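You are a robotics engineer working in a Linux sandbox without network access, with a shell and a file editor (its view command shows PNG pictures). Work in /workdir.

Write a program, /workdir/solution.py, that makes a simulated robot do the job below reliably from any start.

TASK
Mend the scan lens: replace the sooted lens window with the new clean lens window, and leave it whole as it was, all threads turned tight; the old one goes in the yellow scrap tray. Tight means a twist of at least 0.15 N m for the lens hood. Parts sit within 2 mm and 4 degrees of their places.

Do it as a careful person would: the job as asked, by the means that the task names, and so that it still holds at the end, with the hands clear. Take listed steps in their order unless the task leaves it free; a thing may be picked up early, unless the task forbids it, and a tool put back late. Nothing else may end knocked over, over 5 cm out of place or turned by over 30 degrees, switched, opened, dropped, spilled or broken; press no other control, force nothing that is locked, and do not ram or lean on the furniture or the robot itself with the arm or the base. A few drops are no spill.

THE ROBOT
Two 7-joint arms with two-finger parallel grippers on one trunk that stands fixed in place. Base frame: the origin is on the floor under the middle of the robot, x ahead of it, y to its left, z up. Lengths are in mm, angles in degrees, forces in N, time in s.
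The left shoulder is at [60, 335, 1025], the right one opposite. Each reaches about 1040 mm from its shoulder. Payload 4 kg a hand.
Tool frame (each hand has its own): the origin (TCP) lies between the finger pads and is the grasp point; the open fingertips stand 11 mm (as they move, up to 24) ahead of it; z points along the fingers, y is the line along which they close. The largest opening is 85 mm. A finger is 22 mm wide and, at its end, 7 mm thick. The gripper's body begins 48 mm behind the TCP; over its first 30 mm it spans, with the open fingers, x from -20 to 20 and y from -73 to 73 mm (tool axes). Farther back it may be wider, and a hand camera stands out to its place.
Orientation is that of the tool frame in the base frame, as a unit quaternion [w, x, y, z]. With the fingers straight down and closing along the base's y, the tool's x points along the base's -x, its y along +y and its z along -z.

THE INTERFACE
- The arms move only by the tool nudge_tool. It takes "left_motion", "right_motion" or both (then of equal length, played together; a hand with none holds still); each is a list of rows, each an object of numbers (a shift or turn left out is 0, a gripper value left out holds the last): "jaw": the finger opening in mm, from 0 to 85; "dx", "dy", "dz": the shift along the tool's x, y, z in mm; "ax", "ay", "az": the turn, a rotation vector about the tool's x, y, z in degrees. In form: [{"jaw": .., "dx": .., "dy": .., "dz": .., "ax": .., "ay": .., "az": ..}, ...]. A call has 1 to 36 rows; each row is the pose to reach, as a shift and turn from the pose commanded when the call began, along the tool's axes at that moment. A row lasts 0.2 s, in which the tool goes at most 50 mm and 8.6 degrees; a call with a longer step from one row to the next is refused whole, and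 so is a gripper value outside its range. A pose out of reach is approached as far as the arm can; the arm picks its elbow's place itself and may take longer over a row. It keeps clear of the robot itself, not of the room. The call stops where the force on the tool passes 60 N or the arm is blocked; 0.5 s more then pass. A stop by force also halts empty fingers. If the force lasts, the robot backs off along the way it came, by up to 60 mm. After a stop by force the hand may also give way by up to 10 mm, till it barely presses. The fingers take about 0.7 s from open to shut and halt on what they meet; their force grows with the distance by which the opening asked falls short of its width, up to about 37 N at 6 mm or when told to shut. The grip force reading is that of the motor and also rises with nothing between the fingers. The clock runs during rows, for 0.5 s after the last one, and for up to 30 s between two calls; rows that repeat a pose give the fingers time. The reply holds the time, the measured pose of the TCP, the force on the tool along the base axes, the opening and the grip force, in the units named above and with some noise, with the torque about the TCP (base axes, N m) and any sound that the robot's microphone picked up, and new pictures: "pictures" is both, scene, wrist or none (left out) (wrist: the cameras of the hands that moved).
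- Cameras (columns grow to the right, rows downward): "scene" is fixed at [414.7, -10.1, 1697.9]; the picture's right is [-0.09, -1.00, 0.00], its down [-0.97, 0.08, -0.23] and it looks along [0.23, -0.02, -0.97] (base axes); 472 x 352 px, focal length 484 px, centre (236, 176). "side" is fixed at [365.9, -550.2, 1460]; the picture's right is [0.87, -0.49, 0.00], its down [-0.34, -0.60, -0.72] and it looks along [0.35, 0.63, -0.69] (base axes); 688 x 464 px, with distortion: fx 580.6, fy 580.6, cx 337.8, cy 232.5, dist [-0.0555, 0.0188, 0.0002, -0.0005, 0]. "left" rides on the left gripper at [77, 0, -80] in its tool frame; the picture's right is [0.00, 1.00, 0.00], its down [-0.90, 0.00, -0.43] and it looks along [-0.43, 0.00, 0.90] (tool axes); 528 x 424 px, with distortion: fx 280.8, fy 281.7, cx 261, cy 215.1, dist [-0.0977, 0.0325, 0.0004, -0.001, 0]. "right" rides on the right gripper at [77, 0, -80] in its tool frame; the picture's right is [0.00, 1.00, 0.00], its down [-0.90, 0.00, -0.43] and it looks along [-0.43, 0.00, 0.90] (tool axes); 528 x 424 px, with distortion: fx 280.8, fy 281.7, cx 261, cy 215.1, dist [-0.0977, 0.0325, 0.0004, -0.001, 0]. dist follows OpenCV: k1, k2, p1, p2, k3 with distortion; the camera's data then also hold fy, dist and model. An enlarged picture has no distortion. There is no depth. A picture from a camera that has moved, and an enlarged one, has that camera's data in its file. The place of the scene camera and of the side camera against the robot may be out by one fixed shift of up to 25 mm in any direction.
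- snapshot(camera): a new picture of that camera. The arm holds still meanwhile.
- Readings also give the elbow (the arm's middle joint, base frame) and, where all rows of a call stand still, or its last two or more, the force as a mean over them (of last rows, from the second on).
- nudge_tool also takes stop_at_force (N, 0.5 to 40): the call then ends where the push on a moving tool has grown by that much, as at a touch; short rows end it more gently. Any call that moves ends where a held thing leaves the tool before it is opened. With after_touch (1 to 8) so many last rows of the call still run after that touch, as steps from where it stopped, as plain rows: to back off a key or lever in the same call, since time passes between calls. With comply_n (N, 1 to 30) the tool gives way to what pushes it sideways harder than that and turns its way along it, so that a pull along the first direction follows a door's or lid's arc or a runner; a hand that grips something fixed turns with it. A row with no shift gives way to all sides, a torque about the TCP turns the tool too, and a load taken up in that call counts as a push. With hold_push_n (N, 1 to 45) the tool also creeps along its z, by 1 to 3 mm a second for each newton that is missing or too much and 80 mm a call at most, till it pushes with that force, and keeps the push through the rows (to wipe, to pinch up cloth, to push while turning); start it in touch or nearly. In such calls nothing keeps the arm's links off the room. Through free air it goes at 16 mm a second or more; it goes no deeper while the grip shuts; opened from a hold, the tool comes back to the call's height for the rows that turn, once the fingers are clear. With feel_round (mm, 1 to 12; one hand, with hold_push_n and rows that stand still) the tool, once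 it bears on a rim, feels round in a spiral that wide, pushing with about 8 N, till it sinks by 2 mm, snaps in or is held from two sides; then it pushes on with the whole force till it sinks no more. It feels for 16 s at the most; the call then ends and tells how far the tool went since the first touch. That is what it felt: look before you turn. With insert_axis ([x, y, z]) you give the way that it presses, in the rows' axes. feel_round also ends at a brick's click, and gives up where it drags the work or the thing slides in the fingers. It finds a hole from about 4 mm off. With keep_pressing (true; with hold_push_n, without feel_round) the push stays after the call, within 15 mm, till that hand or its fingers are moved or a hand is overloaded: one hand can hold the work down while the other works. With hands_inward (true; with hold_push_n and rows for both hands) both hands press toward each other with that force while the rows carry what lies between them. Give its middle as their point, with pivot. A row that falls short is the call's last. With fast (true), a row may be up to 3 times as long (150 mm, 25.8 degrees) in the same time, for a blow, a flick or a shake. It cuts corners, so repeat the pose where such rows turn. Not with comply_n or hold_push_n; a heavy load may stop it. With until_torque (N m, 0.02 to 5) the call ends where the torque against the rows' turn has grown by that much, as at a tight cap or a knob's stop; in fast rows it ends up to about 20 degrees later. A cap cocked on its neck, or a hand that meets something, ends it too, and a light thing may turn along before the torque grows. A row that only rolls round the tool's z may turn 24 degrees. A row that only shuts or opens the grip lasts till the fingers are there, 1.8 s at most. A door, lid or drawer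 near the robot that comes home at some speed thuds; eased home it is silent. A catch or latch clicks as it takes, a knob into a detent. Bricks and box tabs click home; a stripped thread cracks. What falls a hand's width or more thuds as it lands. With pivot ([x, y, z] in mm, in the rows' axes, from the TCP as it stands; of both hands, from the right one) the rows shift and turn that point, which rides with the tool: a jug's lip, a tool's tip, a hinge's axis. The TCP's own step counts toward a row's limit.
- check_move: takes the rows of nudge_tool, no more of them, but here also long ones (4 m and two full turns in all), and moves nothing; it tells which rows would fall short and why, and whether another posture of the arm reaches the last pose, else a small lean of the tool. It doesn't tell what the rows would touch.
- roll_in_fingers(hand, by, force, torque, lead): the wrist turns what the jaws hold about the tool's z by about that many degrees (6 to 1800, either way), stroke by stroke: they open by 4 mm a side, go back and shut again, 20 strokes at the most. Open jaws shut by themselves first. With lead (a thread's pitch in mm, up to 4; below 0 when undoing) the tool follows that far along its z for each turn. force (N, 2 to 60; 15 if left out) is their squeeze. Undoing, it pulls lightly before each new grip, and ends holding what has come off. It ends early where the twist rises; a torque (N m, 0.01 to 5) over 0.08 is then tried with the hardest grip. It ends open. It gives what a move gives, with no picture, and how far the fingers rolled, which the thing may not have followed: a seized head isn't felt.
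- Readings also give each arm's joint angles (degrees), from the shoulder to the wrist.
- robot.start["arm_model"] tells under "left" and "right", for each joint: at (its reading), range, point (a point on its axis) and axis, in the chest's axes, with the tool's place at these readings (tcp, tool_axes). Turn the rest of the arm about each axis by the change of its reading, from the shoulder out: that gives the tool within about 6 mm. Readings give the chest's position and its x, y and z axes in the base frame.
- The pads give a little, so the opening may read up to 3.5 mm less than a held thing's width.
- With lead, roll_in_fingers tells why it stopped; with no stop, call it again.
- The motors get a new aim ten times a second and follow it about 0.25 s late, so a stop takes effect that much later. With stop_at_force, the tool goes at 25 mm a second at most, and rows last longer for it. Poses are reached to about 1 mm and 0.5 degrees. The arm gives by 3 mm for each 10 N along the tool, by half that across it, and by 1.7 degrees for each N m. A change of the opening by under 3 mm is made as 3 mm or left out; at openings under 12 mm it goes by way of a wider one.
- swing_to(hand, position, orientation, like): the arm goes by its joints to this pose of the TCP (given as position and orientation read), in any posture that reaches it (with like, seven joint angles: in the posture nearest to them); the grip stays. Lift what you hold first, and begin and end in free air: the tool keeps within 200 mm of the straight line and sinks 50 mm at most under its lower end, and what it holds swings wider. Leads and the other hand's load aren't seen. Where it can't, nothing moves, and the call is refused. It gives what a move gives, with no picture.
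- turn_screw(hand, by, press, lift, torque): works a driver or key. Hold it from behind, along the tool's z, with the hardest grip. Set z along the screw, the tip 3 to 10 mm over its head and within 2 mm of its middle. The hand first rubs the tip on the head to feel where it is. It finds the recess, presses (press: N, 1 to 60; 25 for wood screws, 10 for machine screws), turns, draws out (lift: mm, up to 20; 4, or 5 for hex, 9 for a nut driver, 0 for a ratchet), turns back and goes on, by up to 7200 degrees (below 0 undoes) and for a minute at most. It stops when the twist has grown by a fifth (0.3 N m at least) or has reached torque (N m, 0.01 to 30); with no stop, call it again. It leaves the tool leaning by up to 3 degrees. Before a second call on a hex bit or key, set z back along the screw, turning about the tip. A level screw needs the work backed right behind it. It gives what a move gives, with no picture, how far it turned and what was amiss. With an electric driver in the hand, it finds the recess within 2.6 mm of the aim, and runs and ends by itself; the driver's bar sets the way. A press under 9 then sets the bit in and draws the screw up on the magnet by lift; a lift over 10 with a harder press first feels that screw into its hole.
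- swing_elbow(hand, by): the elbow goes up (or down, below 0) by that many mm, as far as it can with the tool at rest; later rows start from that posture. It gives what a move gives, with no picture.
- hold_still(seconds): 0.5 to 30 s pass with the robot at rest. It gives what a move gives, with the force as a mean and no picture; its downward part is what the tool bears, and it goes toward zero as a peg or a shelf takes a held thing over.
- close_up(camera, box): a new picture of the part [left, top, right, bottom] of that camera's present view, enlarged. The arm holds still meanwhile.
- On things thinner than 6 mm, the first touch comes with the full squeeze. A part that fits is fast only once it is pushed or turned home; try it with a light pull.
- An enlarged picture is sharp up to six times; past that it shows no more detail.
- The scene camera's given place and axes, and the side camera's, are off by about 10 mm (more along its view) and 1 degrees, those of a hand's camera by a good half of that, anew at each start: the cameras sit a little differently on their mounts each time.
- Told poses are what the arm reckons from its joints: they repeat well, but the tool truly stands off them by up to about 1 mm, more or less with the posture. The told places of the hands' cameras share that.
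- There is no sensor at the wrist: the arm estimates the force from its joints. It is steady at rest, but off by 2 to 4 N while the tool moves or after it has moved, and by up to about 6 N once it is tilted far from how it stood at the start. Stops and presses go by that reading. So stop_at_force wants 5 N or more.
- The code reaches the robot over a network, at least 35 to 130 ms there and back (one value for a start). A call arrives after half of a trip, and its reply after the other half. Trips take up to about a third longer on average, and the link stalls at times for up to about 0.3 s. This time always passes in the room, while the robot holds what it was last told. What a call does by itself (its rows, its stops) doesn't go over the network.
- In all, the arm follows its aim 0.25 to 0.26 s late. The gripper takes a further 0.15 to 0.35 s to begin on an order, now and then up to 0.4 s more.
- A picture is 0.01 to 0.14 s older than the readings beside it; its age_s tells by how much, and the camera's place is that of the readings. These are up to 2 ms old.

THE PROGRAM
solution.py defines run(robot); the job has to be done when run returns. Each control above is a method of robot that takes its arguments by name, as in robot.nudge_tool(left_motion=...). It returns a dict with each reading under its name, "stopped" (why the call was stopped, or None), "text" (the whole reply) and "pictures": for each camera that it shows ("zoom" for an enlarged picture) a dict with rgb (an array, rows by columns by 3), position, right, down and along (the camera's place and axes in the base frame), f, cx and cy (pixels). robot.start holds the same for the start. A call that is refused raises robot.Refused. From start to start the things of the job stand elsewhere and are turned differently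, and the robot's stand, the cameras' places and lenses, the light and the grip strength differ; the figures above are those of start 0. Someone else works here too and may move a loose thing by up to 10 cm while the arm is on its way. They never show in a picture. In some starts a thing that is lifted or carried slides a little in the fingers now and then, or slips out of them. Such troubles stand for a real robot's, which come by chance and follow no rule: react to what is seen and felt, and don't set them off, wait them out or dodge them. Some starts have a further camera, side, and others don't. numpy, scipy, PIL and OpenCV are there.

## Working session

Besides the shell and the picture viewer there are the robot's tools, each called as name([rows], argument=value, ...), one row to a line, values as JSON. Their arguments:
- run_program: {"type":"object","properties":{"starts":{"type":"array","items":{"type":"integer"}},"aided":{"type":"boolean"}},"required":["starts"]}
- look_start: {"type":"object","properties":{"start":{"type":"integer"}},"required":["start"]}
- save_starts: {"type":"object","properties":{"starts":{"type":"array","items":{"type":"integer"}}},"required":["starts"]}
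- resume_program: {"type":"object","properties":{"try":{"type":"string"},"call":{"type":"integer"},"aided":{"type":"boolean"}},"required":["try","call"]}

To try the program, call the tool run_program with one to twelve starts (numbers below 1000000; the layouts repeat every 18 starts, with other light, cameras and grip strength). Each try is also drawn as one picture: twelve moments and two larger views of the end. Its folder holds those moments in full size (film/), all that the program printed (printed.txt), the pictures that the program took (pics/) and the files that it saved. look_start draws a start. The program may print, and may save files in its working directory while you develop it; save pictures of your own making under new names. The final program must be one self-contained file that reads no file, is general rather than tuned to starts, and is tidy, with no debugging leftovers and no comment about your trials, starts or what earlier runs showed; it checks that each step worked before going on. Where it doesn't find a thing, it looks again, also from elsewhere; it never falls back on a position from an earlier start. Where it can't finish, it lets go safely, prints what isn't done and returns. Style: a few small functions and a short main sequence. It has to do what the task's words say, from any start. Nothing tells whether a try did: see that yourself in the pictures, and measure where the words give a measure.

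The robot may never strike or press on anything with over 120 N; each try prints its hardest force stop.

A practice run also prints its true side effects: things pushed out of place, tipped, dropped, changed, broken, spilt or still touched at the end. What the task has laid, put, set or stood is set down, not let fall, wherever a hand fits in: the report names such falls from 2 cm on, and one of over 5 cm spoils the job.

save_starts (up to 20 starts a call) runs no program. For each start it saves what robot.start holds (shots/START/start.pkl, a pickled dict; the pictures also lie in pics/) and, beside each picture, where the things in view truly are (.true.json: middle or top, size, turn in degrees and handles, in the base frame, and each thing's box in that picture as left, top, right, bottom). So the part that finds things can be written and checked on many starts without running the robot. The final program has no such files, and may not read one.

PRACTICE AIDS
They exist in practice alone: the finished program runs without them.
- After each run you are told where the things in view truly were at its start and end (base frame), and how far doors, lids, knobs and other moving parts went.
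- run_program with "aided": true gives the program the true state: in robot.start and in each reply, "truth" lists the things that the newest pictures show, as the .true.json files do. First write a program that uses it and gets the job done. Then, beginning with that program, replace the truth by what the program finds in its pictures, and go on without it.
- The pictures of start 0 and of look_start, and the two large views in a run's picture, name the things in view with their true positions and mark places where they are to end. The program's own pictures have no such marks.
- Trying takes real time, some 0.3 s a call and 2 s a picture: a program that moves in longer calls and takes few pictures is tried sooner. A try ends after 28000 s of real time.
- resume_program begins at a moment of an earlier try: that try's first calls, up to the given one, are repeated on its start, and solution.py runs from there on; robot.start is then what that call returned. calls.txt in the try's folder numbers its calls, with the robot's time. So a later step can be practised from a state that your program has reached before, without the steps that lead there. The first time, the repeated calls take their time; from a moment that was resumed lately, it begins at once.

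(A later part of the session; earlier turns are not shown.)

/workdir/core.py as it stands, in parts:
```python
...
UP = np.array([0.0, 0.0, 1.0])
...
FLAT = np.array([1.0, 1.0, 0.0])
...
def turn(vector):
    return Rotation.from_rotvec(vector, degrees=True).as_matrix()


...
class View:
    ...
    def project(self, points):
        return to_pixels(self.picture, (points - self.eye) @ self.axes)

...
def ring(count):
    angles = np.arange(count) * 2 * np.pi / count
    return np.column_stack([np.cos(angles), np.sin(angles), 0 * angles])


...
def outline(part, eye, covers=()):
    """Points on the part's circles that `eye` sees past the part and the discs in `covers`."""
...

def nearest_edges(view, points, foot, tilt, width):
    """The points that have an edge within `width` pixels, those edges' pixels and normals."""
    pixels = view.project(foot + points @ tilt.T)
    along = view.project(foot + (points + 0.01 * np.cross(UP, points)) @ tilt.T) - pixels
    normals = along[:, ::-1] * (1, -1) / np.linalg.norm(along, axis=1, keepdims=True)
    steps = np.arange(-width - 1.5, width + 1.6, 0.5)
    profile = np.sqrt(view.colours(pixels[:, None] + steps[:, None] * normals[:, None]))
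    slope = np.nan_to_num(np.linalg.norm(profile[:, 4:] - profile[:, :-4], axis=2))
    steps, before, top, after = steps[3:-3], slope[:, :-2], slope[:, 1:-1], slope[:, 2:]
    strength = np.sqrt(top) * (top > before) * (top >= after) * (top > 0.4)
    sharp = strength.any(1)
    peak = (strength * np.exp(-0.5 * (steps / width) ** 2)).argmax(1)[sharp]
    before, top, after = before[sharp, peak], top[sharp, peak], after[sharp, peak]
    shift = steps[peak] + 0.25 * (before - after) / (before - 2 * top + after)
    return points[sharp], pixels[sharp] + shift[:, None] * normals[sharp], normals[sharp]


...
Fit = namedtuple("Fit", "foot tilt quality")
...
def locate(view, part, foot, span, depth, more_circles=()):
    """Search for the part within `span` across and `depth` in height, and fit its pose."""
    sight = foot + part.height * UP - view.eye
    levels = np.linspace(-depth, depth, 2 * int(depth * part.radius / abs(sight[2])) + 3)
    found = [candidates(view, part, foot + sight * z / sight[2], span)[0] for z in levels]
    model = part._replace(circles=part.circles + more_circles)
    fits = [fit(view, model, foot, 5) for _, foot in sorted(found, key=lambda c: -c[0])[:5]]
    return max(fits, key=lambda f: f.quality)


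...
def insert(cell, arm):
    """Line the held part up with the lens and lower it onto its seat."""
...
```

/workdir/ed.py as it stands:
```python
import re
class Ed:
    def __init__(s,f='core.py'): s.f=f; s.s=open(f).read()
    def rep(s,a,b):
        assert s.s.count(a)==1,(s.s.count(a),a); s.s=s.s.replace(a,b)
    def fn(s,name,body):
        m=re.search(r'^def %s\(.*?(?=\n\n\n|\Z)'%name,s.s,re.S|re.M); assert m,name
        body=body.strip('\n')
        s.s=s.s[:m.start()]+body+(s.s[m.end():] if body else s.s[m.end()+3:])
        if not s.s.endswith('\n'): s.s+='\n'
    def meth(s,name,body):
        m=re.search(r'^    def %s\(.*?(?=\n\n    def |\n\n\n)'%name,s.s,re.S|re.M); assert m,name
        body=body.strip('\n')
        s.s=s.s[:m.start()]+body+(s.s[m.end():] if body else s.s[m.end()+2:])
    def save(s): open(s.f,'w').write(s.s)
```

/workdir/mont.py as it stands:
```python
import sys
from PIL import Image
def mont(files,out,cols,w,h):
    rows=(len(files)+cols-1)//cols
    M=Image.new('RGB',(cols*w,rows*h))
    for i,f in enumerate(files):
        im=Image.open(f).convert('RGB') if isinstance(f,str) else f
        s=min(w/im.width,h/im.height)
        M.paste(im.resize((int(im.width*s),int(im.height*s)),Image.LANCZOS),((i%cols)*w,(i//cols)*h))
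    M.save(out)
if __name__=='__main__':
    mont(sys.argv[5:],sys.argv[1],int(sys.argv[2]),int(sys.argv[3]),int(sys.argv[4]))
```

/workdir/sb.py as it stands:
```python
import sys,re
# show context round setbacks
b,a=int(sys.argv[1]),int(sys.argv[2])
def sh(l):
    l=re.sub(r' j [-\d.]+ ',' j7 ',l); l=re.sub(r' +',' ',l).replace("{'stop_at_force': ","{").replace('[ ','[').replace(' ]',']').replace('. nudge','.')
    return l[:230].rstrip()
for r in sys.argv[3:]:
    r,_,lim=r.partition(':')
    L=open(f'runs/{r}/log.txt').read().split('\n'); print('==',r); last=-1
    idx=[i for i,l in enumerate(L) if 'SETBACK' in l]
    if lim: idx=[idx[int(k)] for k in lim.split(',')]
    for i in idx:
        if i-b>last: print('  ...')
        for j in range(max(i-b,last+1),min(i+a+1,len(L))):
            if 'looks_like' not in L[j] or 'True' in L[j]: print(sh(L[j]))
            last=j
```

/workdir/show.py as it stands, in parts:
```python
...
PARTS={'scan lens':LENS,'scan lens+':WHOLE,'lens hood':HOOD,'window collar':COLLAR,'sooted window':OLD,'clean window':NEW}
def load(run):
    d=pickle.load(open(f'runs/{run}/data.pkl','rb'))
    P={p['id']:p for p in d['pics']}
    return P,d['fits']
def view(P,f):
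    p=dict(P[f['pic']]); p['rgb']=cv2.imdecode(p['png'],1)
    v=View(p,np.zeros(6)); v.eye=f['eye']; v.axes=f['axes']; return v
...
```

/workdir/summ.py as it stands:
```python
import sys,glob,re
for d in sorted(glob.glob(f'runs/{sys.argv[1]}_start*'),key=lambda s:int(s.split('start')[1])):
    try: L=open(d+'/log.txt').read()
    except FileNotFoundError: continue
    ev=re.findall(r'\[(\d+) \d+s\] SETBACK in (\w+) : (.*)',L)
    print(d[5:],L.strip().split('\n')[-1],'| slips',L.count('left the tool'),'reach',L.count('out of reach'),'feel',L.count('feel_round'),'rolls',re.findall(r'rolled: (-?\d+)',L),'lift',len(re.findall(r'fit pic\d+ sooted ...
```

run_program(starts=[18,19,20,22,24,27,28,29,30,32,34,46], aided=true)

```text
start 18: the program ran to its end; ended at 460 s after 202 calls; force stops 0; side effects: none; picture: runs/017_start18/film.png
truly, at the start (base frame, mm): scan lens middle [659.0, 24.0, 770.0], turned -92.0 degrees; clean lens window middle [619.0, -230.0, 753.0], turned -103.0 degrees; window collar middle [659.0, 24.0, 808.0], turned -92.0 degrees; lens hood middle [659.0, 24.0, 806.0], turned -92.0 degrees; sooted lens window middle [659.0, 24.0, 803.0], turned -92.0 degrees; lens scrap top [653.0, 195.0, 744.0], turned -75.0 degrees; lens parts board middle [606.0, -238.0, 743.0], turned -90.0 degrees; yellow scrap tray middle [653.0, 195.0, 753.0], turned -75.0 degrees; scan lens leaflet middle [890.0, -140.0, 873.0], turned -90.0 degrees; grey spacer middle [838.0, 183.0, 748.0], turned -90.0 degrees
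truly, at the end (base frame, mm): scan lens middle [659.0, 23.0, 770.0], turned -92.0 degrees; clean lens window middle [658.0, 23.0, 803.0], turned -85.0 degrees; window collar middle [659.0, 23.0, 808.0], turned -93.0 degrees; lens hood middle [659.0, 23.0, 805.0], turned -114.0 degrees; sooted lens window middle [650.0, 191.0, 751.0], turned -77.0 degrees; lens scrap top [653.0, 195.0, 744.0], turned -75.0 degrees; lens parts board middle [606.0, -238.0, 743.0], turned -90.0 degrees; yellow scrap tray middle [653.0, 195.0, 753.0], turned -75.0 degrees
The scan lens is mended and the sooted window lies in the scrap tray.

start 19: the program ran to its end; ended at 498 s after 204 calls; force stops 0; side effects: none; picture: runs/017_start19/film.png
truly, at the start (base frame, mm): scan lens middle [660.0, -29.0, 770.0], turned -123.0 degrees; clean lens window middle [469.0, -143.0, 753.0], turned -96.0 degrees; window collar middle [660.0, -29.0, 808.0], turned -123.0 degrees; lens hood middle [660.0, -29.0, 806.0], turned -123.0 degrees; sooted lens window middle [660.0, -29.0, 803.0], turned -123.0 degrees; lens scrap top [840.0, 131.0, 744.0], turned -128.0 degrees; lens parts board middle [533.0, -148.0, 743.0], turned -133.0 degrees; scan lens leaflet middle [732.0, -300.0, 873.0], turned -133.0 degrees; filter plug middle [516.0, -361.0, 628.0], turned -45.0 degrees; amber laser shield middle [846.0, -457.0, 1060.0], slid to 165.0 (shut 0.0, open 165.0)
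truly, at the end (base frame, mm): scan lens middle [660.0, -29.0, 770.0], turned -122.0 degrees; clean lens window middle [660.0, -29.0, 803.0], turned -52.0 degrees; window collar middle [660.0, -29.0, 808.0], turned -124.0 degrees; lens hood middle [660.0, -29.0, 805.0], turned -95.0 degrees; sooted lens window middle [827.0, 133.0, 751.0], turned -107.0 degrees; lens scrap top [837.0, 134.0, 744.0], turned -128.0 degrees; scan lens leaflet middle [732.0, -300.0, 873.0], turned -133.0 degrees; lens parts board middle [533.0, -148.0, 743.0], turned -133.0 degrees; amber laser shield middle [846.0, -457.0, 1060.0], slid to 165.0 (shut 0.0, open 165.0); filter plug middle [516.0, -361.0, 628.0], turned -45.0 degrees
truly, parts that move: amber laser shield slides from 0 (shut) to 165 (open) mm: 165 at the start, 165 to 165 on the way, 165 at the end
The scan lens is mended and the sooted window lies in the scrap tray.

start 20: the program ran to its end; ended at 19 s after 12 calls; force stops 0; side effects: none; picture: runs/017_start20/film.png
truly, at the start (base frame, mm): scan lens middle [626.0, 21.0, 770.0], turned -51.0 degrees; clean lens window middle [646.0, -177.0, 753.0], turned 98.0 degrees; window collar middle [626.0, 21.0, 808.0], turned -51.0 degrees; lens hood middle [626.0, 21.0, 806.0], turned -51.0 degrees; sooted lens window middle [626.0, 21.0, 803.0], turned -51.0 degrees; lens scrap top [637.0, 217.0, 744.0], turned -63.0 degrees; lens parts board middle [633.0, -196.0, 743.0], turned -87.0 degrees; yellow scrap tray middle [637.0, 217.0, 753.0], turned -63.0 degrees; scan lens leaflet middle [890.0, -140.0, 873.0], turned -90.0 degrees
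truly, at the end (base frame, mm): scan lens middle [626.0, 21.0, 770.0], turned -51.0 degrees; clean lens window middle [646.0, -177.0, 753.0], turned 98.0 degrees; window collar middle [626.0, 21.0, 808.0], turned -51.0 degrees; lens hood middle [626.0, 21.0, 806.0], turned -51.0 degrees; sooted lens window middle [626.0, 21.0, 803.0], turned -51.0 degrees; lens scrap top [637.0, 217.0, 744.0], turned -63.0 degrees; yellow scrap tray middle [637.0, 217.0, 753.0], turned -63.0 degrees; lens parts board middle [633.0, -196.0, 743.0], turned -87.0 degrees
Stopped, as the left arm did not get to its place. Not done: take off the lens hood, take off the window collar, scrap the sooted window, put on the clean window, put on the window collar, screw on the lens hood.

start 22: the program ran to its end; ended at 508 s after 214 calls; force stops 0; side effects: none; picture: runs/017_start22/film.png
truly, at the start (base frame, mm): scan lens middle [655.0, 85.0, 770.0], turned -43.0 degrees; clean lens window middle [731.0, -96.0, 753.0], turned -126.0 degrees; window collar middle [655.0, 85.0, 808.0], turned -43.0 degrees; lens hood middle [655.0, 85.0, 806.0], turned -43.0 degrees; sooted lens window middle [655.0, 85.0, 803.0], turned -43.0 degrees; lens scrap top [723.0, 308.0, 744.0], turned -65.0 degrees; yellow scrap tray middle [723.0, 308.0, 753.0], turned -65.0 degrees; lens parts board middle [689.0, -173.0, 743.0], turned -86.0 degrees
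truly, at the end (base frame, mm): scan lens middle [654.0, 85.0, 770.0], turned -40.0 degrees; clean lens window middle [654.0, 85.0, 803.0], turned 113.0 degrees; window collar middle [654.0, 85.0, 808.0], turned -41.0 degrees; lens hood middle [654.0, 85.0, 805.0], turned -54.0 degrees; sooted lens window middle [718.0, 304.0, 751.0], turned -19.0 degrees; lens scrap top [723.0, 308.0, 744.0], turned -65.0 degrees; yellow scrap tray middle [723.0, 308.0, 753.0], turned -65.0 degrees
The scan lens is mended and the sooted window lies in the scrap tray.

start 24: the program ran to its end; ended at 494 s after 204 calls; force stops 0; side effects: none; picture: runs/017_start24/film.png
truly, at the start (base frame, mm): scan lens middle [617.0, 45.0, 770.0], turned -61.0 degrees; clean lens window middle [574.0, -217.0, 753.0], turned 155.0 degrees; window collar middle [617.0, 45.0, 808.0], turned -61.0 degrees; lens hood middle [617.0, 45.0, 806.0], turned -61.0 degrees; sooted lens window middle [617.0, 45.0, 803.0], turned -61.0 degrees; lens scrap top [645.0, 273.0, 744.0], turned -108.0 degrees; lens parts board middle [645.0, -167.0, 743.0], turned -71.0 degrees; yellow scrap tray middle [645.0, 273.0, 753.0], turned -108.0 degrees
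truly, at the end (base frame, mm): scan lens middle [616.0, 46.0, 770.0], turned -58.0 degrees; clean lens window middle [616.0, 45.0, 803.0], turned 172.0 degrees; window collar middle [616.0, 45.0, 808.0], turned -61.0 degrees; lens hood middle [616.0, 46.0, 805.0], turned -38.0 degrees; sooted lens window middle [644.0, 270.0, 751.0], turned -34.0 degrees; lens scrap top [645.0, 273.0, 744.0], turned -108.0 degrees; yellow scrap tray middle [645.0, 273.0, 753.0], turned -108.0 degrees; lens parts board middle [645.0, -167.0, 743.0], turned -71.0 degrees
The scan lens is mended and the sooted window lies in the scrap tray.

start 27: the program ran to its end; ended at 488 s after 202 calls; force stops 0; side effects: none; picture: runs/017_start27/film.png
truly, at the start (base frame, mm): scan lens middle [649.0, 34.0, 770.0], turned -134.0 degrees; clean lens window middle [665.0, -180.0, 753.0], turned 131.0 degrees; window collar middle [649.0, 34.0, 808.0], turned -134.0 degrees; lens hood middle [649.0, 34.0, 806.0], turned -134.0 degrees; sooted lens window middle [649.0, 34.0, 803.0], turned -134.0 degrees; lens scrap top [686.0, 213.0, 744.0], turned -93.0 degrees; lens parts board middle [734.0, -183.0, 743.0], turned -91.0 degrees; yellow scrap tray middle [686.0, 213.0, 753.0], turned -93.0 degrees
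truly, at the end (base frame, mm): scan lens middle [649.0, 34.0, 770.0], turned -136.0 degrees; clean lens window middle [649.0, 34.0, 803.0], turned 146.0 degrees; window collar middle [648.0, 33.0, 808.0], turned -136.0 degrees; lens hood middle [649.0, 34.0, 805.0], turned -125.0 degrees; sooted lens window middle [682.0, 213.0, 751.0], turned -117.0 degrees; lens scrap top [686.0, 213.0, 744.0], turned -93.0 degrees; yellow scrap tray middle [686.0, 213.0, 753.0], turned -93.0 degrees
The scan lens is mended and the sooted window lies in the scrap tray.

start 28: the program ran to its end; ended at 588 s after 406 calls; force stops 0; side effects: none; picture: runs/017_start28/film.png
truly, at the start (base frame, mm): scan lens middle [665.0, 7.0, 770.0], turned -142.0 degrees; clean lens window middle [540.0, -95.0, 753.0], turned 74.0 degrees; window collar middle [665.0, 7.0, 808.0], turned -142.0 degrees; lens hood middle [665.0, 7.0, 806.0], turned -142.0 degrees; sooted lens window middle [665.0, 7.0, 803.0], turned -142.0 degrees; lens scrap top [810.0, 102.0, 744.0], turned -146.0 degrees; lens parts board middle [532.0, -192.0, 743.0], turned -148.0 degrees; scan lens leaflet middle [737.0, -316.0, 873.0], turned -134.0 degrees
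truly, at the end (base frame, mm): scan lens middle [665.0, 7.0, 770.0], turned -138.0 degrees; clean lens window middle [665.0, 8.0, 803.0], turned 43.0 degrees; window collar middle [532.0, -183.0, 753.0], turned -126.0 degrees; lens hood middle [546.0, -22.0, 753.0], turned -68.0 degrees; sooted lens window middle [800.0, 102.0, 751.0], turned -128.0 degrees; lens scrap top [809.0, 102.0, 744.0], turned -146.0 degrees; lens parts board middle [532.0, -192.0, 743.0], turned -148.0 degrees; scan lens leaflet middle [750.0, -335.0, 873.0], turned -126.0 degrees; amber laser shield middle [846.0, -457.0, 1060.0], slid to 164.9 (shut 0.0, open 165.0); filter plug middle [516.0, -361.0, 628.0], turned -45.0 degrees
truly, parts that move: amber laser shield slides from 0 (shut) to 165 (open) mm: 165 at the start, 164.9 to 165 on the way, 164.9 at the end
Setback: the clean window does not sit in its place
Setback: the clean window does not sit in its place
Setback: the right arm did not get to its place
Setback: the right arm did not get to its place
Setback: the clean window does not sit in its place
Setback: the clean window does not sit in its place
Setback: the clean window does not sit in its place
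Setback: the clean window does not sit in its place
Stopped, as too many setbacks. Not done: put on the clean window, put on the window collar, screw on the lens hood.

start 29: the program ran to its end; ended at 513 s after 215 calls; force stops 0; side effects: none; picture: runs/017_start29/film.png
truly, at the start (base frame, mm): scan lens middle [647.0, -88.0, 770.0], turned -138.0 degrees; clean lens window middle [731.0, -263.0, 753.0], turned -14.0 degrees; window collar middle [647.0, -88.0, 808.0], turned -138.0 degrees; lens hood middle [647.0, -88.0, 806.0], turned -138.0 degrees; sooted lens window middle [647.0, -88.0, 803.0], turned -138.0 degrees; lens scrap top [670.0, 98.0, 744.0], turned -112.0 degrees; lens parts board middle [676.0, -293.0, 743.0], turned -83.0 degrees; yellow scrap tray middle [670.0, 98.0, 753.0], turned -112.0 degrees
truly, at the end (base frame, mm): scan lens middle [646.0, -88.0, 770.0], turned -139.0 degrees; clean lens window middle [646.0, -88.0, 803.0], turned 76.0 degrees; window collar middle [646.0, -88.0, 808.0], turned -155.0 degrees; lens hood middle [646.0, -88.0, 805.0], turned -99.0 degrees; sooted lens window middle [668.0, 99.0, 751.0], turned 92.0 degrees; lens scrap top [671.0, 98.0, 744.0], turned -112.0 degrees; lens parts board middle [676.0, -292.0, 743.0], turned -83.0 degrees
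The scan lens is mended and the sooted window lies in the scrap tray.

start 30: the program ran to its end; ended at 489 s after 199 calls; force stops 0; side effects: none; picture: runs/017_start30/film.png
truly, at the start (base frame, mm): scan lens middle [660.0, 23.0, 770.0], turned -81.0 degrees; clean lens window middle [690.0, -166.0, 753.0], turned -144.0 degrees; window collar middle [660.0, 23.0, 808.0], turned -81.0 degrees; lens hood middle [660.0, 23.0, 806.0], turned -81.0 degrees; sooted lens window middle [660.0, 23.0, 803.0], turned -81.0 degrees; lens scrap top [727.0, 231.0, 744.0], turned -119.0 degrees; yellow scrap tray middle [727.0, 231.0, 753.0], turned -119.0 degrees; lens parts board middle [713.0, -245.0, 743.0], turned -81.0 degrees
truly, at the end (base frame, mm): scan lens middle [660.0, 23.0, 770.0], turned -81.0 degrees; clean lens window middle [660.0, 23.0, 803.0], turned -131.0 degrees; window collar middle [659.0, 23.0, 808.0], turned -83.0 degrees; lens hood middle [660.0, 23.0, 805.0], turned -56.0 degrees; sooted lens window middle [724.0, 228.0, 751.0], turned -59.0 degrees; lens scrap top [728.0, 231.0, 744.0], turned -119.0 degrees; lens parts board middle [713.0, -245.0, 743.0], turned -81.0 degrees
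The scan lens is mended and the sooted window lies in the scrap tray.

start 32: the program ran to its end; ended at 54 s after 28 calls; force stops 0; side effects: none; picture: runs/017_start32/film.png
truly, at the start (base frame, mm): scan lens middle [612.0, -122.0, 770.0], turned -106.0 degrees; clean lens window middle [689.0, -361.0, 753.0], turned -114.0 degrees; window collar middle [612.0, -122.0, 808.0], turned -106.0 degrees; lens hood middle [612.0, -122.0, 806.0], turned -106.0 degrees; sooted lens window middle [612.0, -122.0, 803.0], turned -106.0 degrees; lens scrap top [611.0, 123.0, 744.0], turned -100.0 degrees; yellow scrap tray middle [611.0, 123.0, 753.0], turned -100.0 degrees; lens parts board middle [655.0, -337.0, 743.0], turned -91.0 degrees; grey spacer middle [838.0, 84.0, 748.0], turned -90.0 degrees
truly, at the end (base frame, mm): scan lens middle [612.0, -122.0, 770.0], turned -106.0 degrees; clean lens window middle [689.0, -361.0, 753.0], turned -114.0 degrees; window collar middle [612.0, -122.0, 808.0], turned -106.0 degrees; lens hood middle [612.0, -122.0, 806.0], turned -106.0 degrees; sooted lens window middle [612.0, -122.0, 803.0], turned -106.0 degrees; lens scrap top [611.0, 123.0, 744.0], turned -100.0 degrees; lens parts board middle [655.0, -337.0, 743.0], turned -91.0 degrees; yellow scrap tray middle [611.0, 123.0, 753.0], turned -100.0 degrees
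Stopped, as the right arm did not get to its place. Not done: take off the lens hood, take off the window collar, scrap the sooted window, put on the clean window, put on the window collar, screw on the lens hood.

start 34: the program ran to its end; ended at 578 s after 330 calls; force stops 0; side effects: none; picture: runs/017_start34/film.png
truly, at the start (base frame, mm): scan lens middle [738.0, 114.0, 770.0], turned -53.0 degrees; clean lens window middle [673.0, -75.0, 753.0], turned -176.0 degrees; window collar middle [738.0, 114.0, 808.0], turned -53.0 degrees; lens hood middle [738.0, 114.0, 806.0], turned -53.0 degrees; sooted lens window middle [738.0, 114.0, 803.0], turned -53.0 degrees; lens scrap top [700.0, 370.0, 744.0], turned -105.0 degrees; yellow scrap tray middle [700.0, 370.0, 753.0], turned -105.0 degrees; lens parts board middle [669.0, -141.0, 743.0], turned -81.0 degrees
truly, at the end (base frame, mm): scan lens middle [738.0, 113.0, 770.0], turned -53.0 degrees; clean lens window middle [654.0, 13.0, 747.0], turned -16.0 degrees; window collar middle [638.0, 199.0, 747.0], turned -50.0 degrees; lens hood middle [612.0, 95.0, 753.0], turned -34.0 degrees; sooted lens window middle [694.0, 365.0, 751.0], turned -34.0 degrees; lens scrap top [700.0, 370.0, 744.0], turned -105.0 degrees; yellow scrap tray middle [700.0, 370.0, 753.0], turned -105.0 degrees
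Setback: the clean window sits askew or too deep in the fingers
Setback: the clean window sits askew or too deep in the fingers
Setback: the clean window sits askew or too deep in the fingers
Setback: the clean window sits askew or too deep in the fingers
Setback: the clean window is not where it was
Setback: the clean window sits askew or too deep in the fingers
Setback: the clean window sits askew or too deep in the fingers
Setback: the clean window sits askew or too deep in the fingers
Stopped, as too many setbacks. Not done: put on the clean window, put on the window collar, screw on the lens hood.

start 46: the program ran to its end; ended at 509 s after 214 calls; force stops 0; side effects: none; picture: runs/017_start46/film.png
truly, at the start (base frame, mm): scan lens middle [665.0, 7.0, 770.0], turned -142.0 degrees; clean lens window middle [540.0, -95.0, 753.0], turned 74.0 degrees; window collar middle [665.0, 7.0, 808.0], turned -142.0 degrees; lens hood middle [665.0, 7.0, 806.0], turned -142.0 degrees; sooted lens window middle [665.0, 7.0, 803.0], turned -142.0 degrees; lens scrap top [810.0, 102.0, 744.0], turned -146.0 degrees; lens parts board middle [532.0, -192.0, 743.0], turned -148.0 degrees; scan lens leaflet middle [737.0, -316.0, 873.0], turned -134.0 degrees
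truly, at the end (base frame, mm): scan lens middle [665.0, 7.0, 770.0], turned -142.0 degrees; clean lens window middle [665.0, 7.0, 803.0], turned 57.0 degrees; window collar middle [665.0, 7.0, 808.0], turned -129.0 degrees; lens hood middle [665.0, 7.0, 805.0], turned 50.0 degrees; sooted lens window middle [801.0, 100.0, 751.0], turned -135.0 degrees; lens scrap top [810.0, 102.0, 744.0], turned -146.0 degrees; lens parts board middle [532.0, -192.0, 743.0], turned -148.0 degrees; scan lens leaflet middle [737.0, -316.0, 873.0], turned -134.0 degrees; amber laser shield middle [846.0, -457.0, 1060.0], slid to 165.0 (shut 0.0, open 165.0); filter plug middle [516.0, -361.0, 628.0], turned -45.0 degrees
truly, parts that move: amber laser shield slides from 0 (shut) to 165 (open) mm: 165 at the start, 165 to 165 on the way, 165 at the end
Setback: the window collar is not where it was
The scan lens is mended and the sooted window lies in the scrap tray.
```

```bash
cd /workdir; python3 summ.py 017 | cut -c1-330; grep -h -B1 -A1 "left the tool" runs/017_start*/log.txt | grep -v SETBACK | sed 's/  */ /g' | cut -c1-200
```

```text
017_start18 [202 460s] END real 578 | slips 0 reach 0 feel 0 rolls ['-820', '-300', '760', '362'] lift 0 []
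017_start19 [204 498s] END real 618 | slips 0 reach 0 feel 0 rolls ['-770', '-401', '1020', '119'] lift 0 []
017_start20 [12 19s] END real 22 | slips 0 reach 1 feel 0 rolls [] lift 0 ['10:calibrate:left arm did not get to its place']
017_start22 [214 508s] END real 635 | slips 0 reach 0 feel 0 rolls ['-840', '-301', '770', '346'] lift 0 []
017_start24 [204 494s] END real 605 | slips 0 reach 0 feel 0 rolls ['-850', '-317', '770', '346'] lift 0 []
017_start27 [202 488s] END real 602 | slips 0 reach 0 feel 0 rolls ['-850', '-300', '760', '361'] lift 0 []
017_start28 [406 588s] END real 669 | slips 0 reach 0 feel 0 rolls ['-830', '-307'] lift 0 ['132:check_seat:clean window does not sit in its place', '165:check_seat:clean window does not sit in its place', '198:grasp:right arm did not get to its place', '200:free_hands:right arm did not get to its place', '233:check_seat:clean w
017_start29 [215 513s] END real 640 | slips 0 reach 0 feel 0 rolls ['-770', '-410', '1030', '97'] lift 0 []
017_start30 [199 489s] END real 586 | slips 0 reach 0 feel 0 rolls ['-840', '-301', '760', '362'] lift 0 []
017_start32 [28 54s] END real 94 | slips 0 reach 1 feel 0 rolls [] lift 0 ['26:calibrate:right arm did not get to its place']
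017_start34 [330 578s] END real 607 | slips 0 reach 0 feel 0 rolls ['-810', '-290'] lift 0 ['137:insert:clean window sits askew or too deep in the fingers', '166:insert:clean window sits askew or too deep in the fingers', '193:insert:clean window sits askew or too deep in the fingers', '220:insert:clean window sits askew or too 
017_start46 [214 509s] END real 621 | slips 0 reach 0 feel 0 rolls ['-1010', '-300', '760', '361'] lift 0 ['136:grasp:window collar is not where it was']
```

```bash
cd /workdir && for s in 20 32; do grep -v TRUE runs/017_start$s/log.txt | sed 's/  */ /g' | grep -B7 SETBACK | cut -c1-300; done; python3 sb.py 6 0 017_start28:0,2 017_start34:0,1| cut -c1-260; grep -h "reach" runs/017_start28/log.txt | sed 's/  */ /g' | cut -c1-330
```

```text
[5 6s] find_lens -> [627.2 20.37 731.27] 
[5 6s] calibrate left [627.2 20.37 731.27]
[6 10s] . nudge r [429.6, -381.0, 1059.8] z [0.1 0.1] w 85.2 F [0.4, -0.6, -3.0] j 92.9 146.6
[7 11s] . nudge l [570.1, 51.4, 955.7] z [17.5 -8.9] w 85.2 F [1.8, 0.2, 0.1] j 91.8 84.2
[9 12s] locate pic9 scan lens+ [627.2 20.37 731.27] 30 -> ([628.12 20.55 732.34] [0.3 0.41 0. ] 0.90) err [ 2.12 -0.45 -7.66]
[9 12s] fit_mount -> ([-0. 0. 0. -0.18 -0.29 -0.16] [629.64 19.29 733.18] 0.16) 
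[10 15s] . nudge l [604.0, 34.9, 909.3] z [ 7.8 -4.2] w 85.2 F [1.6, 0.1, -2.1] j 72.6 90.5 left hand out of reach, approached as far as the arm can: row 2 (row 2: joint 1 at its end (1 is at the shoulder); short by 12.0 mm and 2.0 degrees)
[10 15s] SETBACK in calibrate : the left arm did not get to its place
[21 36s] calibrate -> [ 612.66 -122.01 739.38] 
[21 36s] calibrate right [ 612.66 -122.01 739.38]
[22 42s] . nudge l [429.9, 380.0, 1059.7] z [ 0.1 -0.1] w 85.3 F [-1.1, -0.4, -0.1] j 92.9 145.7
[23 45s] . nudge r [552.2, -146.4, 962.9] z [18.2 7.3] w 85.3 F [0.1, -0.4, -0.2] j 102.0 -171.3
[25 46s] locate pic25 scan lens+ [ 612.66 -122.01 739.38] 30 -> ([ 611.88 -123.51 738.96] [-0. 0.54 0. ] 0.88) err [-0.12 -1.51 -1.04]
[25 46s] fit_mount -> ([-0. 0. 0. -0.33 0.19 0.05] [ 613.89 -123.49 739.98] 0.15) 
[26 50s] . nudge r [578.7, -137.3, 926.0] z [10.2 4. ] w 85.3 F [0.7, 0.1, 1.1] j 89.4 -175.5 right hand out of reach, approached as far as the arm can: row 2 (row 2: joint 7 at its end (1 is at the shoulder); short by 24.0 mm and 5.0 degrees)
[26 50s] SETBACK in calibrate : the right arm did not get to its place
== 017_start28
  ...
[126 299s] ease_in -> True
[127 300s] . l [666.4, 7.6, 826.6] z [-0.1 -0.1] w 50.8 F [0.2, -0.5, 0.5] j7 121.9
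[128 302s] . l [665.8, 8.0, 861.8] z [-0.1 -0.1] w 50.4 F [0.5, 1.0, -2.2] j7 122.7
[128 302s] check_seat left clean window 56
[130 303s] fit pic130 scan lens [665.43 8.24 739.81] -> ([665.48 7.59 739.81] [0. 0. 0.] 0.87) err [0.48 0.59 -0.19]
[132 304s] locate pic132 clean window [665.48 7.59 795.81] 18 -> ([664.16 6.93 798.6] [-0.18 0.08 0.] 0.65) err [0.16 -0.07 2.6]
[132 304s] SETBACK in check_seat : the clean window does not sit in its place
  ...
[196 371s] find_part -> True
[196 371s] put_on clean window
[196 371s] take_for clean window [665.07 6.44 0.]
[196 371s] grasp right clean window
[197 372s] . l [430.9, 379.9, 1060.6] z [0.2 -0.2] w 64.3 F [1.0, -1.0, -3.7] j7 149.5
[198 375s] . r [628.6, -374.7, 825.7] z [0.5 0.5] w 59.6 F [-1.9, 11.3, 8.8] j7 107.2
[198 375s] SETBACK in grasp : the right arm did not get to its place
== 017_start34
  ...
[134 303s] . l [654.1, 15.1, 806.2] z [0.2 -0.1] w 35.6 F [-1.4, 1.1, 1.2] j7 89.1
[134 303s] TRUE clean lens window [653.0, 14.0, 784.0] tilt 0 yaw -168.0
[135 305s] . l [736.4, 114.0, 852.8] z [3.3 -1.1] w 35.6 F [-1.0, 0.8, 0.9] j7 120.9
[135 305s] TRUE clean lens window [736.0, 113.0, 831.0] tilt 3 yaw 173.0
[137 306s] locate pic137 clean window [-0. -0. -30.5] 10 -> ([-0.71 -0.63 -28.44] [0.08 0.33 0.] 0.97) err [-737.71 -113.63 -850.44]
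[137 306s] carry left [738.79 113.86 0.] -> ([1.13 -0.93 -28.41] 3.39)
[137 306s] SETBACK in insert : the clean window sits askew or too deep in the fingers
  ...
[163 342s] . l [654.3, 13.7, 806.8] z [0. -0.2] w 35.6 F [-1.9, 1.2, 0.4] j7 116.5
[163 342s] TRUE clean lens window [654.0, 13.0, 784.0] tilt 0 yaw -167.0
[164 344s] . l [735.8, 114.5, 852.8] z [3.1 -0.9] w 35.6 F [-2.1, 0.3, 0.6] j7 120.6
[164 344s] TRUE clean lens window [736.0, 114.0, 831.0] tilt 3 yaw -157.0
[166 345s] locate pic166 clean window [-0. -0. -30.5] 10 -> ([-0.28 0.26 -29.25] [0.26 0.29 0.] 0.96) err [-737.28 -113.74 -851.25]
[166 345s] carry left [738.14 114.06 0.] -> ([1.47 -0.7 -29.2] 3.15)
[166 345s] SETBACK in insert : the clean window sits askew or too deep in the fingers
```

```bash
cd /workdir && sed 's/  */ /g' runs/017_start28/log.txt | awk -F'[][ ]' '$2>=165 && $2<=204' | grep -v "looks_like.*False" | cut -c1-200; sed -n '186,201p' runs/017_start28/calls.txt | cut -c1-300
```

```text
[165 342s] locate pic165 clean window [665.49 7.37 795.81] 18 -> ([664.59 6.7 798.39] [-0.11 0.03 0. ] 0.66) err [-0.41 -0.3 2.39]
[165 342s] SETBACK in check_seat : the clean window does not sit in its place
[165 342s] free_hands 
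[166 344s] . nudge l [664.3, 6.8, 861.5] z [-0.1 -0.2] w 64.3 F [-0.2, 2.1, -1.5] j 35.1 122.0
[167 347s] . nudge l [430.2, 379.9, 1060.0] z [-0.1 -0. ] w 64.3 F [0.1, -0.4, -3.2] j 92.9 149.4
[167 347s] find_lens_again 
[168 350s] . nudge r [560.4, -160.9, 1060.2] z [-0.5 0.1] w 85.2 F [-0.1, 1.3, 0.1] j 60.7 127.1
[169 353s] . nudge l [560.3, 160.1, 1060.6] z [ 0.1 -0.1] w 64.3 F [-1.5, 1.1, -1.8] j 61.6 134.2
[172 354s] fit pic172 scan lens [664.99 6.12 739.81] -> ([665.07 6.44 739.81] [0. 0. 0.] 0.91) err [ 0.07 -0.56 -0.19]
[172 354s] find_part clean window
[173 354s] looks_like pic173 clean window [691.07 -13.56 742.81] -> True 
[175 355s] locate pic175 clean window [691.07 -13.56 742.81] 18 -> ([664.45 5.49 791.53] [2.67 9.18 0. ] 0.47) err [-0.55 -1.51 -4.47]
[175 355s] looks_like pic173 clean window [663.07 7.44 795.81] -> True 
[177 357s] locate pic177 clean window [663.07 7.44 795.81] 18 -> ([665.84 5.59 795.67] [-1.28 -0.6 0. ] 0.56) err [ 0.84 -1.41 -0.33]
[178 357s] looks_like pic178 clean window [ 611.07 -395.56 742.21] -> True 
[180 358s] locate pic180 clean window [ 611.07 -395.56 742.21] 18 -> ([ 614.79 -413.45 724.74] [-19.51 9.49 0. ] 0.68) err [ -50.21 -420.45 -71.26]
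[180 358s] looks_like pic178 clean window [691.07 30.44 742.21] -> True 
[182 360s] locate pic182 clean window [691.07 30.44 742.21] 18 -> ([706.8 44.22 715.56] [-1.7 0.19 0. ] 0.47) err [ 41.8 37.22 -80.44]
[182 360s] looks_like pic178 clean window [ 767.07 -325.56 742.21] -> True 
[184 361s] locate pic184 clean window [ 767.07 -325.56 742.21] 18 -> ([ 741.3 -307.13 777.36] [ 2.58 -0.82 0. ] 0.46) err [ 76.3 -314.13 -18.64]
[184 361s] looks_like pic178 clean window [661.07 5.44 795.21] -> True 
[186 362s] locate pic186 clean window [661.07 5.44 795.21] 18 -> ([664.81 7.73 794.23] [-0.77 -1.01 0. ] 0.53) err [-0.19 0.73 -1.77]
[187 364s] . nudge r [500.6, -289.6, 1059.9] z [-0. -0.2] w 85.2 F [0.3, -0.3, 0.3] j 80.1 128.8
[188 367s] . nudge l [500.8, 288.8, 1060.7] z [-0. 0.2] w 64.3 F [-0.8, 1.8, -2.3] j 80.4 138.7
[189 367s] looks_like pic189 clean window [703.07 -35.56 742.81] -> True 
[191 368s] locate pic191 clean window [703.07 -35.56 742.81] 18 -> ([668.9 2.29 788.8 ] [3.98 1.53 0. ] 0.45) err [ 3.9 -4.71 -7.2 ]
[191 368s] looks_like pic189 clean window [663.57 7.94 795.81] -> True 
[193 369s] locate pic193 clean window [663.57 7.94 795.81] 18 -> ([641.07 31.47 826.32] [4.3 3.33 0. ] 0.37) err [-23.93 24.47 30.32]
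[194 369s] looks_like pic194 clean window [ 619.07 -381.56 742.21] -> True 
[196 371s] locate pic196 clean window [ 619.07 -381.56 742.21] 18 -> ([ 628.75 -385.88 722.88] [ 7.31 -5.97 0. ] 0.83) err [ -36.25 -392.88 -73.12]
[196 371s] find_part -> True 
[196 371s] put_on clean window
[196 371s] take_for clean window [665.07 6.44 0. ]
[196 371s] grasp right clean window
[197 372s] . nudge l [430.9, 379.9, 1060.6] z [ 0.2 -0.2] w 64.3 F [1.0, -1.0, -3.7] j 92.8 149.5
[198 375s] . nudge r [628.6, -374.7, 825.7] z [0.5 0.5] w 59.6 F [-1.9, 11.3, 8.8] j 76.1 107.2
[198 375s] SETBACK in grasp : the right arm did not get to its place
[198 375s] free_hands 
[199 377s] . nudge r [627.0, -375.9, 823.6] z [0.1 0.5] w 75.6 F [-2.3, 1.0, 1.4] j 76.2 107.5
[200 378s] . nudge r [628.9, -385.5, 852.9] z [-0.4 0.1] w 74.4 F [-0.3, -1.0, 0.3] j 73.3 108.7
[200 378s] SETBACK in free_hands : the right arm did not get to its place
[200 378s] free_hands 
[201 379s] . nudge r [628.9, -385.6, 854.0] z [-0.3 0. ] w 85.2 F [-0.8, 0.1, 0.5] j 73.2 108.3
[202 382s] . nudge r [428.3, -378.7, 1059.9] z [ 0.6 -0.5] w 85.2 F [0.3, 0.1, 0.3] j 93.2 139.6
[202 382s] find_lens_again 
[203 384s] . nudge r [559.9, -160.4, 1060.7] z [-0.2 0. ] w 85.2 F [0.7, -1.2, -1.3] j 61.0 127.2
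[204 387s] . nudge l [560.1, 160.7, 1060.7] z [0.2 0.1] w 64.3 F [0.0, 0.6, -3.1] j 61.7 133.9
186 362.1 s close_up
187 364.5 s nudge_tool
188 366.6 s nudge_tool
189 366.6 s snapshot
190 367.9 s hold_still
191 367.9 s close_up
192 369.2 s hold_still
193 369.3 s close_up
194 369.5 s snapshot
195 370.8 s hold_still
196 370.8 s close_up
197 372.1 s nudge_tool
198 375.1 s nudge_tool
199 377.2 s nudge_tool
200 378.1 s nudge_tool
201 379.4 s nudge_tool
```

```bash
cd /workdir && python3 show.py 3 017_start28 132 177 196
```

```text
(no output)
```

View /tmp/m.png

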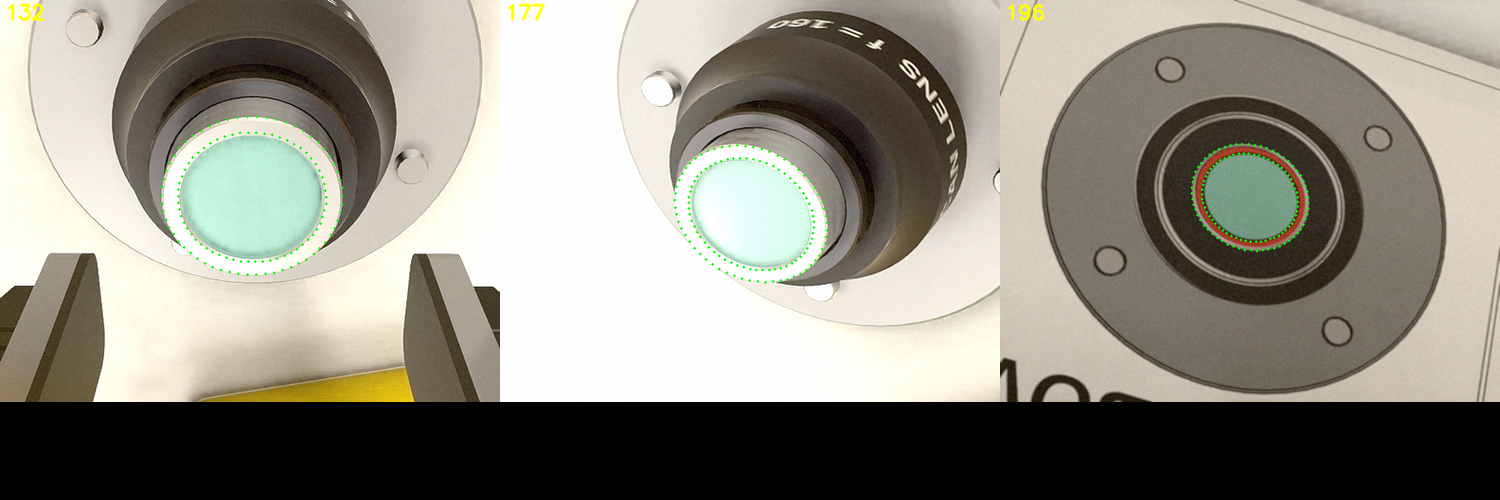

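```bash
cd /workdir && cp core.py core_017.py && cat > /tmp/ed5.py <<'EOF'
import sys; sys.path.insert(0,'/workdir')
from ed import Ed
e=Ed('core.py')
e.rep('''def nearest_edges(view, points, foot, tilt, width):
    """The points that have an edge within `width` pixels, those edges' pixels and normals."""
    pixels = view.project(foot + points @ tilt.T)
    along = view.project(foot + (points + 0.01 * np.cross(UP, points)) @ tilt.T) - pixels
''','''def posed(part, points, pose):
    """The points at a pose: the foot, two tilts, and the glare that widens or thins a ring."""
    radii = np.linalg.norm(points * FLAT, axis=1, keepdims=True)
    glare = 0.5 * np.tanh(pose[5]) * np.sign(radii - part.radius + 2)
    return pose[:3] + (points + glare / radii * points * FLAT) @ turn(pose[3:] * FLAT).T


def nearest_edges(view, part, points, pose, width):
    """The points that have an edge within `width` pixels, those edges' pixels and normals."""
    pixels = view.project(posed(part, points, pose))
    along = view.project(posed(part, points + 0.01 * np.cross(UP, points), pose)) - pixels
''')
e.fn('misfit','')
e.fn('fit','''
def fit(view, part, foot, unknowns=2, covers=()):
    """Fit the first `unknowns` numbers of the pose; the quality is the share of edge seen."""
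    pose = np.r_[foot, 0.0, 0.0, 0.0]
    points = outline(part, view.eye - foot, [(r, middle - foot) for r, middle in covers])

    def errors(values):
        model = view.project(posed(part, seen, np.r_[values, pose[unknowns:]]))
        return ((model - pixels) * normals).sum(1)

    for width in (10, 6, 4, 2.5, 2.5):
        seen, pixels, normals = nearest_edges(view, part, points, pose, width)
        if len(seen) < 20:
            return Fit(pose[:3], pose[3:] * FLAT, 0.0)
        result = least_squares(errors, pose[:unknowns], loss="cauchy", f_scale=width / 4)
        pose[:unknowns] = result.x
    return Fit(pose[:3], pose[3:] * FLAT, (np.abs(result.fun) < 1.2).sum() / len(points))
''')
e.rep('fit(view, model, foot, 5)','fit(view, model, foot, 6)')
e.save()
EOF
python3 /tmp/ed5.py; cat > t12.py <<'EOF'
from show import *
import core_017 as old
import glob, time, collections, sys
from multiprocessing import Pool
NAMES = {'scan lens+':'scan lens','lens hood':'lens hood','window collar':'window collar','sooted window':'sooted lens window','clean window':'clean lens window'}
def job(r):
    cv2.setNumThreads(1)
    P,F=load(r); last={f['pic']:f for f in F}; out=[]; n=collections.Counter()
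    for f in last.values():
        st=f['stack'][-1]
        if f['part'] not in NAMES or st=='lift_collar': continue
        n[st,f['part']]+=1
        if n[st,f['part']]>10 or (f['part']=='scan lens+' and n[st,f['part']]%5 not in(0,4)): continue
        part=PARTS[f['part']]; v=view(P,f); p=P[f['pic']]
        t=[t for t in p['truth'] if t['name']==NAMES[f['part']]]
        if st=='carry': true=-part.grip*UP
        else: true=np.r_[t[0]['centre'][:2],t[0]['foot_top_z'][0]] if t else np.zeros(3)
        false=np.linalg.norm(true-f['args'][0])>25
        t0=time.time(); a=locate(v,part,*f['args'])
        out.append((r,f['pic'],'FALSE' if false else st if st in('carry','find_part') else 'near',part.name,true[2]>780,[np.r_[x[0]-(f['args'][0] if false else true),np.linalg.norm(x[1]),x[2]] for x in (f['res'],a)],time.time()-t0))
    return out
if __name__=='__main__':
    with Pool(2) as pool: R=sum(pool.map(job,[r.split('/')[1] for r in sorted(glob.glob(f'runs/{sys.argv[1]}*/data.pkl'))]),[])
    G=collections.defaultdict(list)
    for x in R: G[x[2],x[3][-6:],bool(x[4])].append(x)
    for k,g in sorted(G.items()):
        w=min(g,key=lambda x:x[5][1][4]); print(k,len(g),'worst',w[0],w[1])
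        if k[0]=='FALSE': print('    ',[(x[0][9:],x[1],x[5][1][2:].round(2).tolist()) for x in g if x[5][1][4]>0.62]); continue
        for j in range(2):
            E=np.array([x[5][j] for x in g]); print('    ',j,'mean',E.mean(0),'sd',E.std(0)[:3],'max',abs(E).max(0)[:4],'qmin %.2f'%E[:,4].min())
    print(np.mean([x[6] for x in R]))
EOF
python3 t12.py '01[57]'
```

```text
('FALSE', 's hood', False) 1 worst 015_start12 191
     []
('FALSE', 'window', False) 16 worst 015_start14 145
     [('1', 46, [-25.64, 20.28, 1.0]), ('5', 48, [-20.74, 32.52, 1.0]), ('19', 46, [-19.13, 22.58, 1.0]), ('24', 46, [-20.06, 33.82, 1.0])]
('FALSE', 'window', True) 6 worst 017_start28 184
     [('28', 142, [51.48, 3.59, 0.68]), ('28', 175, [50.38, 3.21, 0.7]), ('28', 180, [-22.45, 21.3, 1.0]), ('28', 182, [-14.61, 1.84, 0.67]), ('28', 191, [45.34, 3.93, 0.68])]
('carry', 'collar', False) 43 worst 015_start5 178
     0 mean [ 0.02 -0.07  0.81  0.74  0.87] sd [0.47 0.34 2.94] max [ 1.16  0.99 12.17  4.38] qmin 0.33
     1 mean [-0.68 -0.08  1.77  1.12  0.84] sd [0.67 0.35 2.85] max [ 2.18  1.05 12.24  4.5 ] qmin 0.42
('carry', 's hood', False) 41 worst 015_start7 167
     0 mean [ 0.2   0.09 -2.12  0.79  0.88] sd [0.59 0.57 2.68] max [1.49 1.58 9.45 4.35] qmin 0.81
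     1 mean [-0.71  0.08 -1.08  0.89  0.9 ] sd [0.74 0.57 2.9 ] max [2.55 1.55 8.1  4.15] qmin 0.84
('carry', 'window', False) 66 worst 015_start13 140
     0 mean [-0.06 -0.02  0.34  1.56  0.93] sd [1.2  0.66 1.5 ] max [ 4.34  1.92  3.63 15.83] qmin 0.56
     1 mean [ 0.37 -0.03 -0.21  1.77  0.93] sd [1.48 0.66 2.04] max [ 4.44  1.88  5.53 14.7 ] qmin 0.56
('find_part', 'collar', False) 2 worst 015_start5 192
     0 mean [ 0.54 -0.65 -2.83  0.57  0.88] sd [0.9  1.65 0.4 ] max [1.43 2.3  3.23 0.98] qmin 0.76
     1 mean [-0.76 -0.08 -0.29  1.1   0.97] sd [0.39 2.19 2.06] max [1.15 2.27 2.35 2.04] qmin 0.94
('find_part', 's hood', False) 4 worst 015_start17 219
     0 mean [ 0.36 -2.65  0.04  0.52  0.91] sd [0.25 0.43 0.33] max [0.7  3.11 0.49 0.94] qmin 0.87
     1 mean [ 1.05 -3.43 -0.67  0.53  0.91] sd [2.99 3.9  5.25] max [4.33 7.8  6.79 0.94] qmin 0.87
('find_part', 'window', False) 38 worst 015_start1 43
     0 mean [ 1.93 -1.76 -3.43  1.03  0.85] sd [1.95 2.03 1.95] max [ 4.82  6.81  7.07 15.09] qmin 0.35
     1 mean [ 1.82 -1.75 -3.51  0.9   0.92] sd [1.91 1.68 1.55] max [ 4.46  5.89  6.25 15.19] qmin 0.71
('find_part', 'window', True) 3 worst 017_start28 144
     0 mean [ 1.05 -0.81 -1.27  0.94  0.62] sd [1.1  1.1  0.66] max [2.49 1.74 1.77 1.42] qmin 0.53
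     1 mean [-0.05 -0.31 -0.06  0.92  0.91] sd [1.   0.56 0.28] max [1.41 0.88 0.33 1.03] qmin 0.90
('near', 'collar', False) 21 worst 017_start46 136
     0 mean [-0.01 -0.55 -0.5   0.55  0.92] sd [2.15 2.11 2.75] max [ 9.44  9.65 11.52  6.81] qmin 0.24
     1 mean [-0.42 -0.62  0.4   1.14  0.92] sd [2.57 2.35 3.7 ] max [11.52 10.91 16.02 10.29] qmin 0.27
('near', 'collar', True) 40 worst 017_start46 168
     0 mean [ 0.54  0.08 -0.27  0.18  0.9 ] sd [0.56 0.64 0.64] max [1.55 1.59 1.64 0.48] qmin 0.76
     1 mean [0.33 0.12 0.14 1.01 0.87] sd [0.76 0.66 1.27] max [2.   1.72 3.62 4.67] qmin 0.65
('near', 'n lens', False) 90 worst 015_start7 34
     0 mean [-0.07 -0.1  -0.04  0.37  0.87] sd [0.77 0.73 0.98] max [2.19 2.16 2.02 0.96] qmin 0.77
     1 mean [-0.02 -0.09  0.22  0.34  0.88] sd [0.76 0.71 1.03] max [2.12 2.02 2.83 0.75] qmin 0.79
('near', 's hood', False) 21 worst 015_start1 176
     0 mean [-0.04  0.21 -0.    0.19  1.  ] sd [0.57 0.56 0.5 ] max [0.84 1.53 1.3  0.42] qmin 1.00
     1 mean [-0.08  0.14  0.03  0.19  1.  ] sd [0.84 0.78 1.57] max [1.95 1.75 3.21 0.41] qmin 1.00
('near', 's hood', True) 79 worst 017_start46 189
     0 mean [-0.17  0.04 -0.1   0.71  0.96] sd [0.5  0.6  0.67] max [1.23 1.63 2.2  1.45] qmin 0.88
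     1 mean [-0.57  0.11  0.59  0.71  0.96] sd [1.01 0.76 1.69] max [2.24 2.18 4.16 1.45] qmin 0.88
('near', 'window', False) 58 worst 017_start28 107
     0 mean [ 0.71  0.03 -0.48  0.5   0.96] sd [0.8  0.8  0.89] max [ 2.47  2.4   4.95 15.33] qmin 0.85
     1 mean [ 0.7   0.01 -0.49  0.51  0.96] sd [0.79 0.79 0.9 ] max [ 2.48  2.4   4.91 15.35] qmin 0.82
('near', 'window', True) 51 worst 015_start1 151
     0 mean [ 0.24 -0.06  0.51  0.34  0.86] sd [0.65 0.54 1.27] max [1.84 1.83 2.65 2.16] qmin 0.65
     1 mean [ 0.22  0.07 -0.01  0.6   0.89] sd [0.8  0.51 0.59] max [1.75 1.68 1.62 2.  ] qmin 0.78
0.5377941649535607
```

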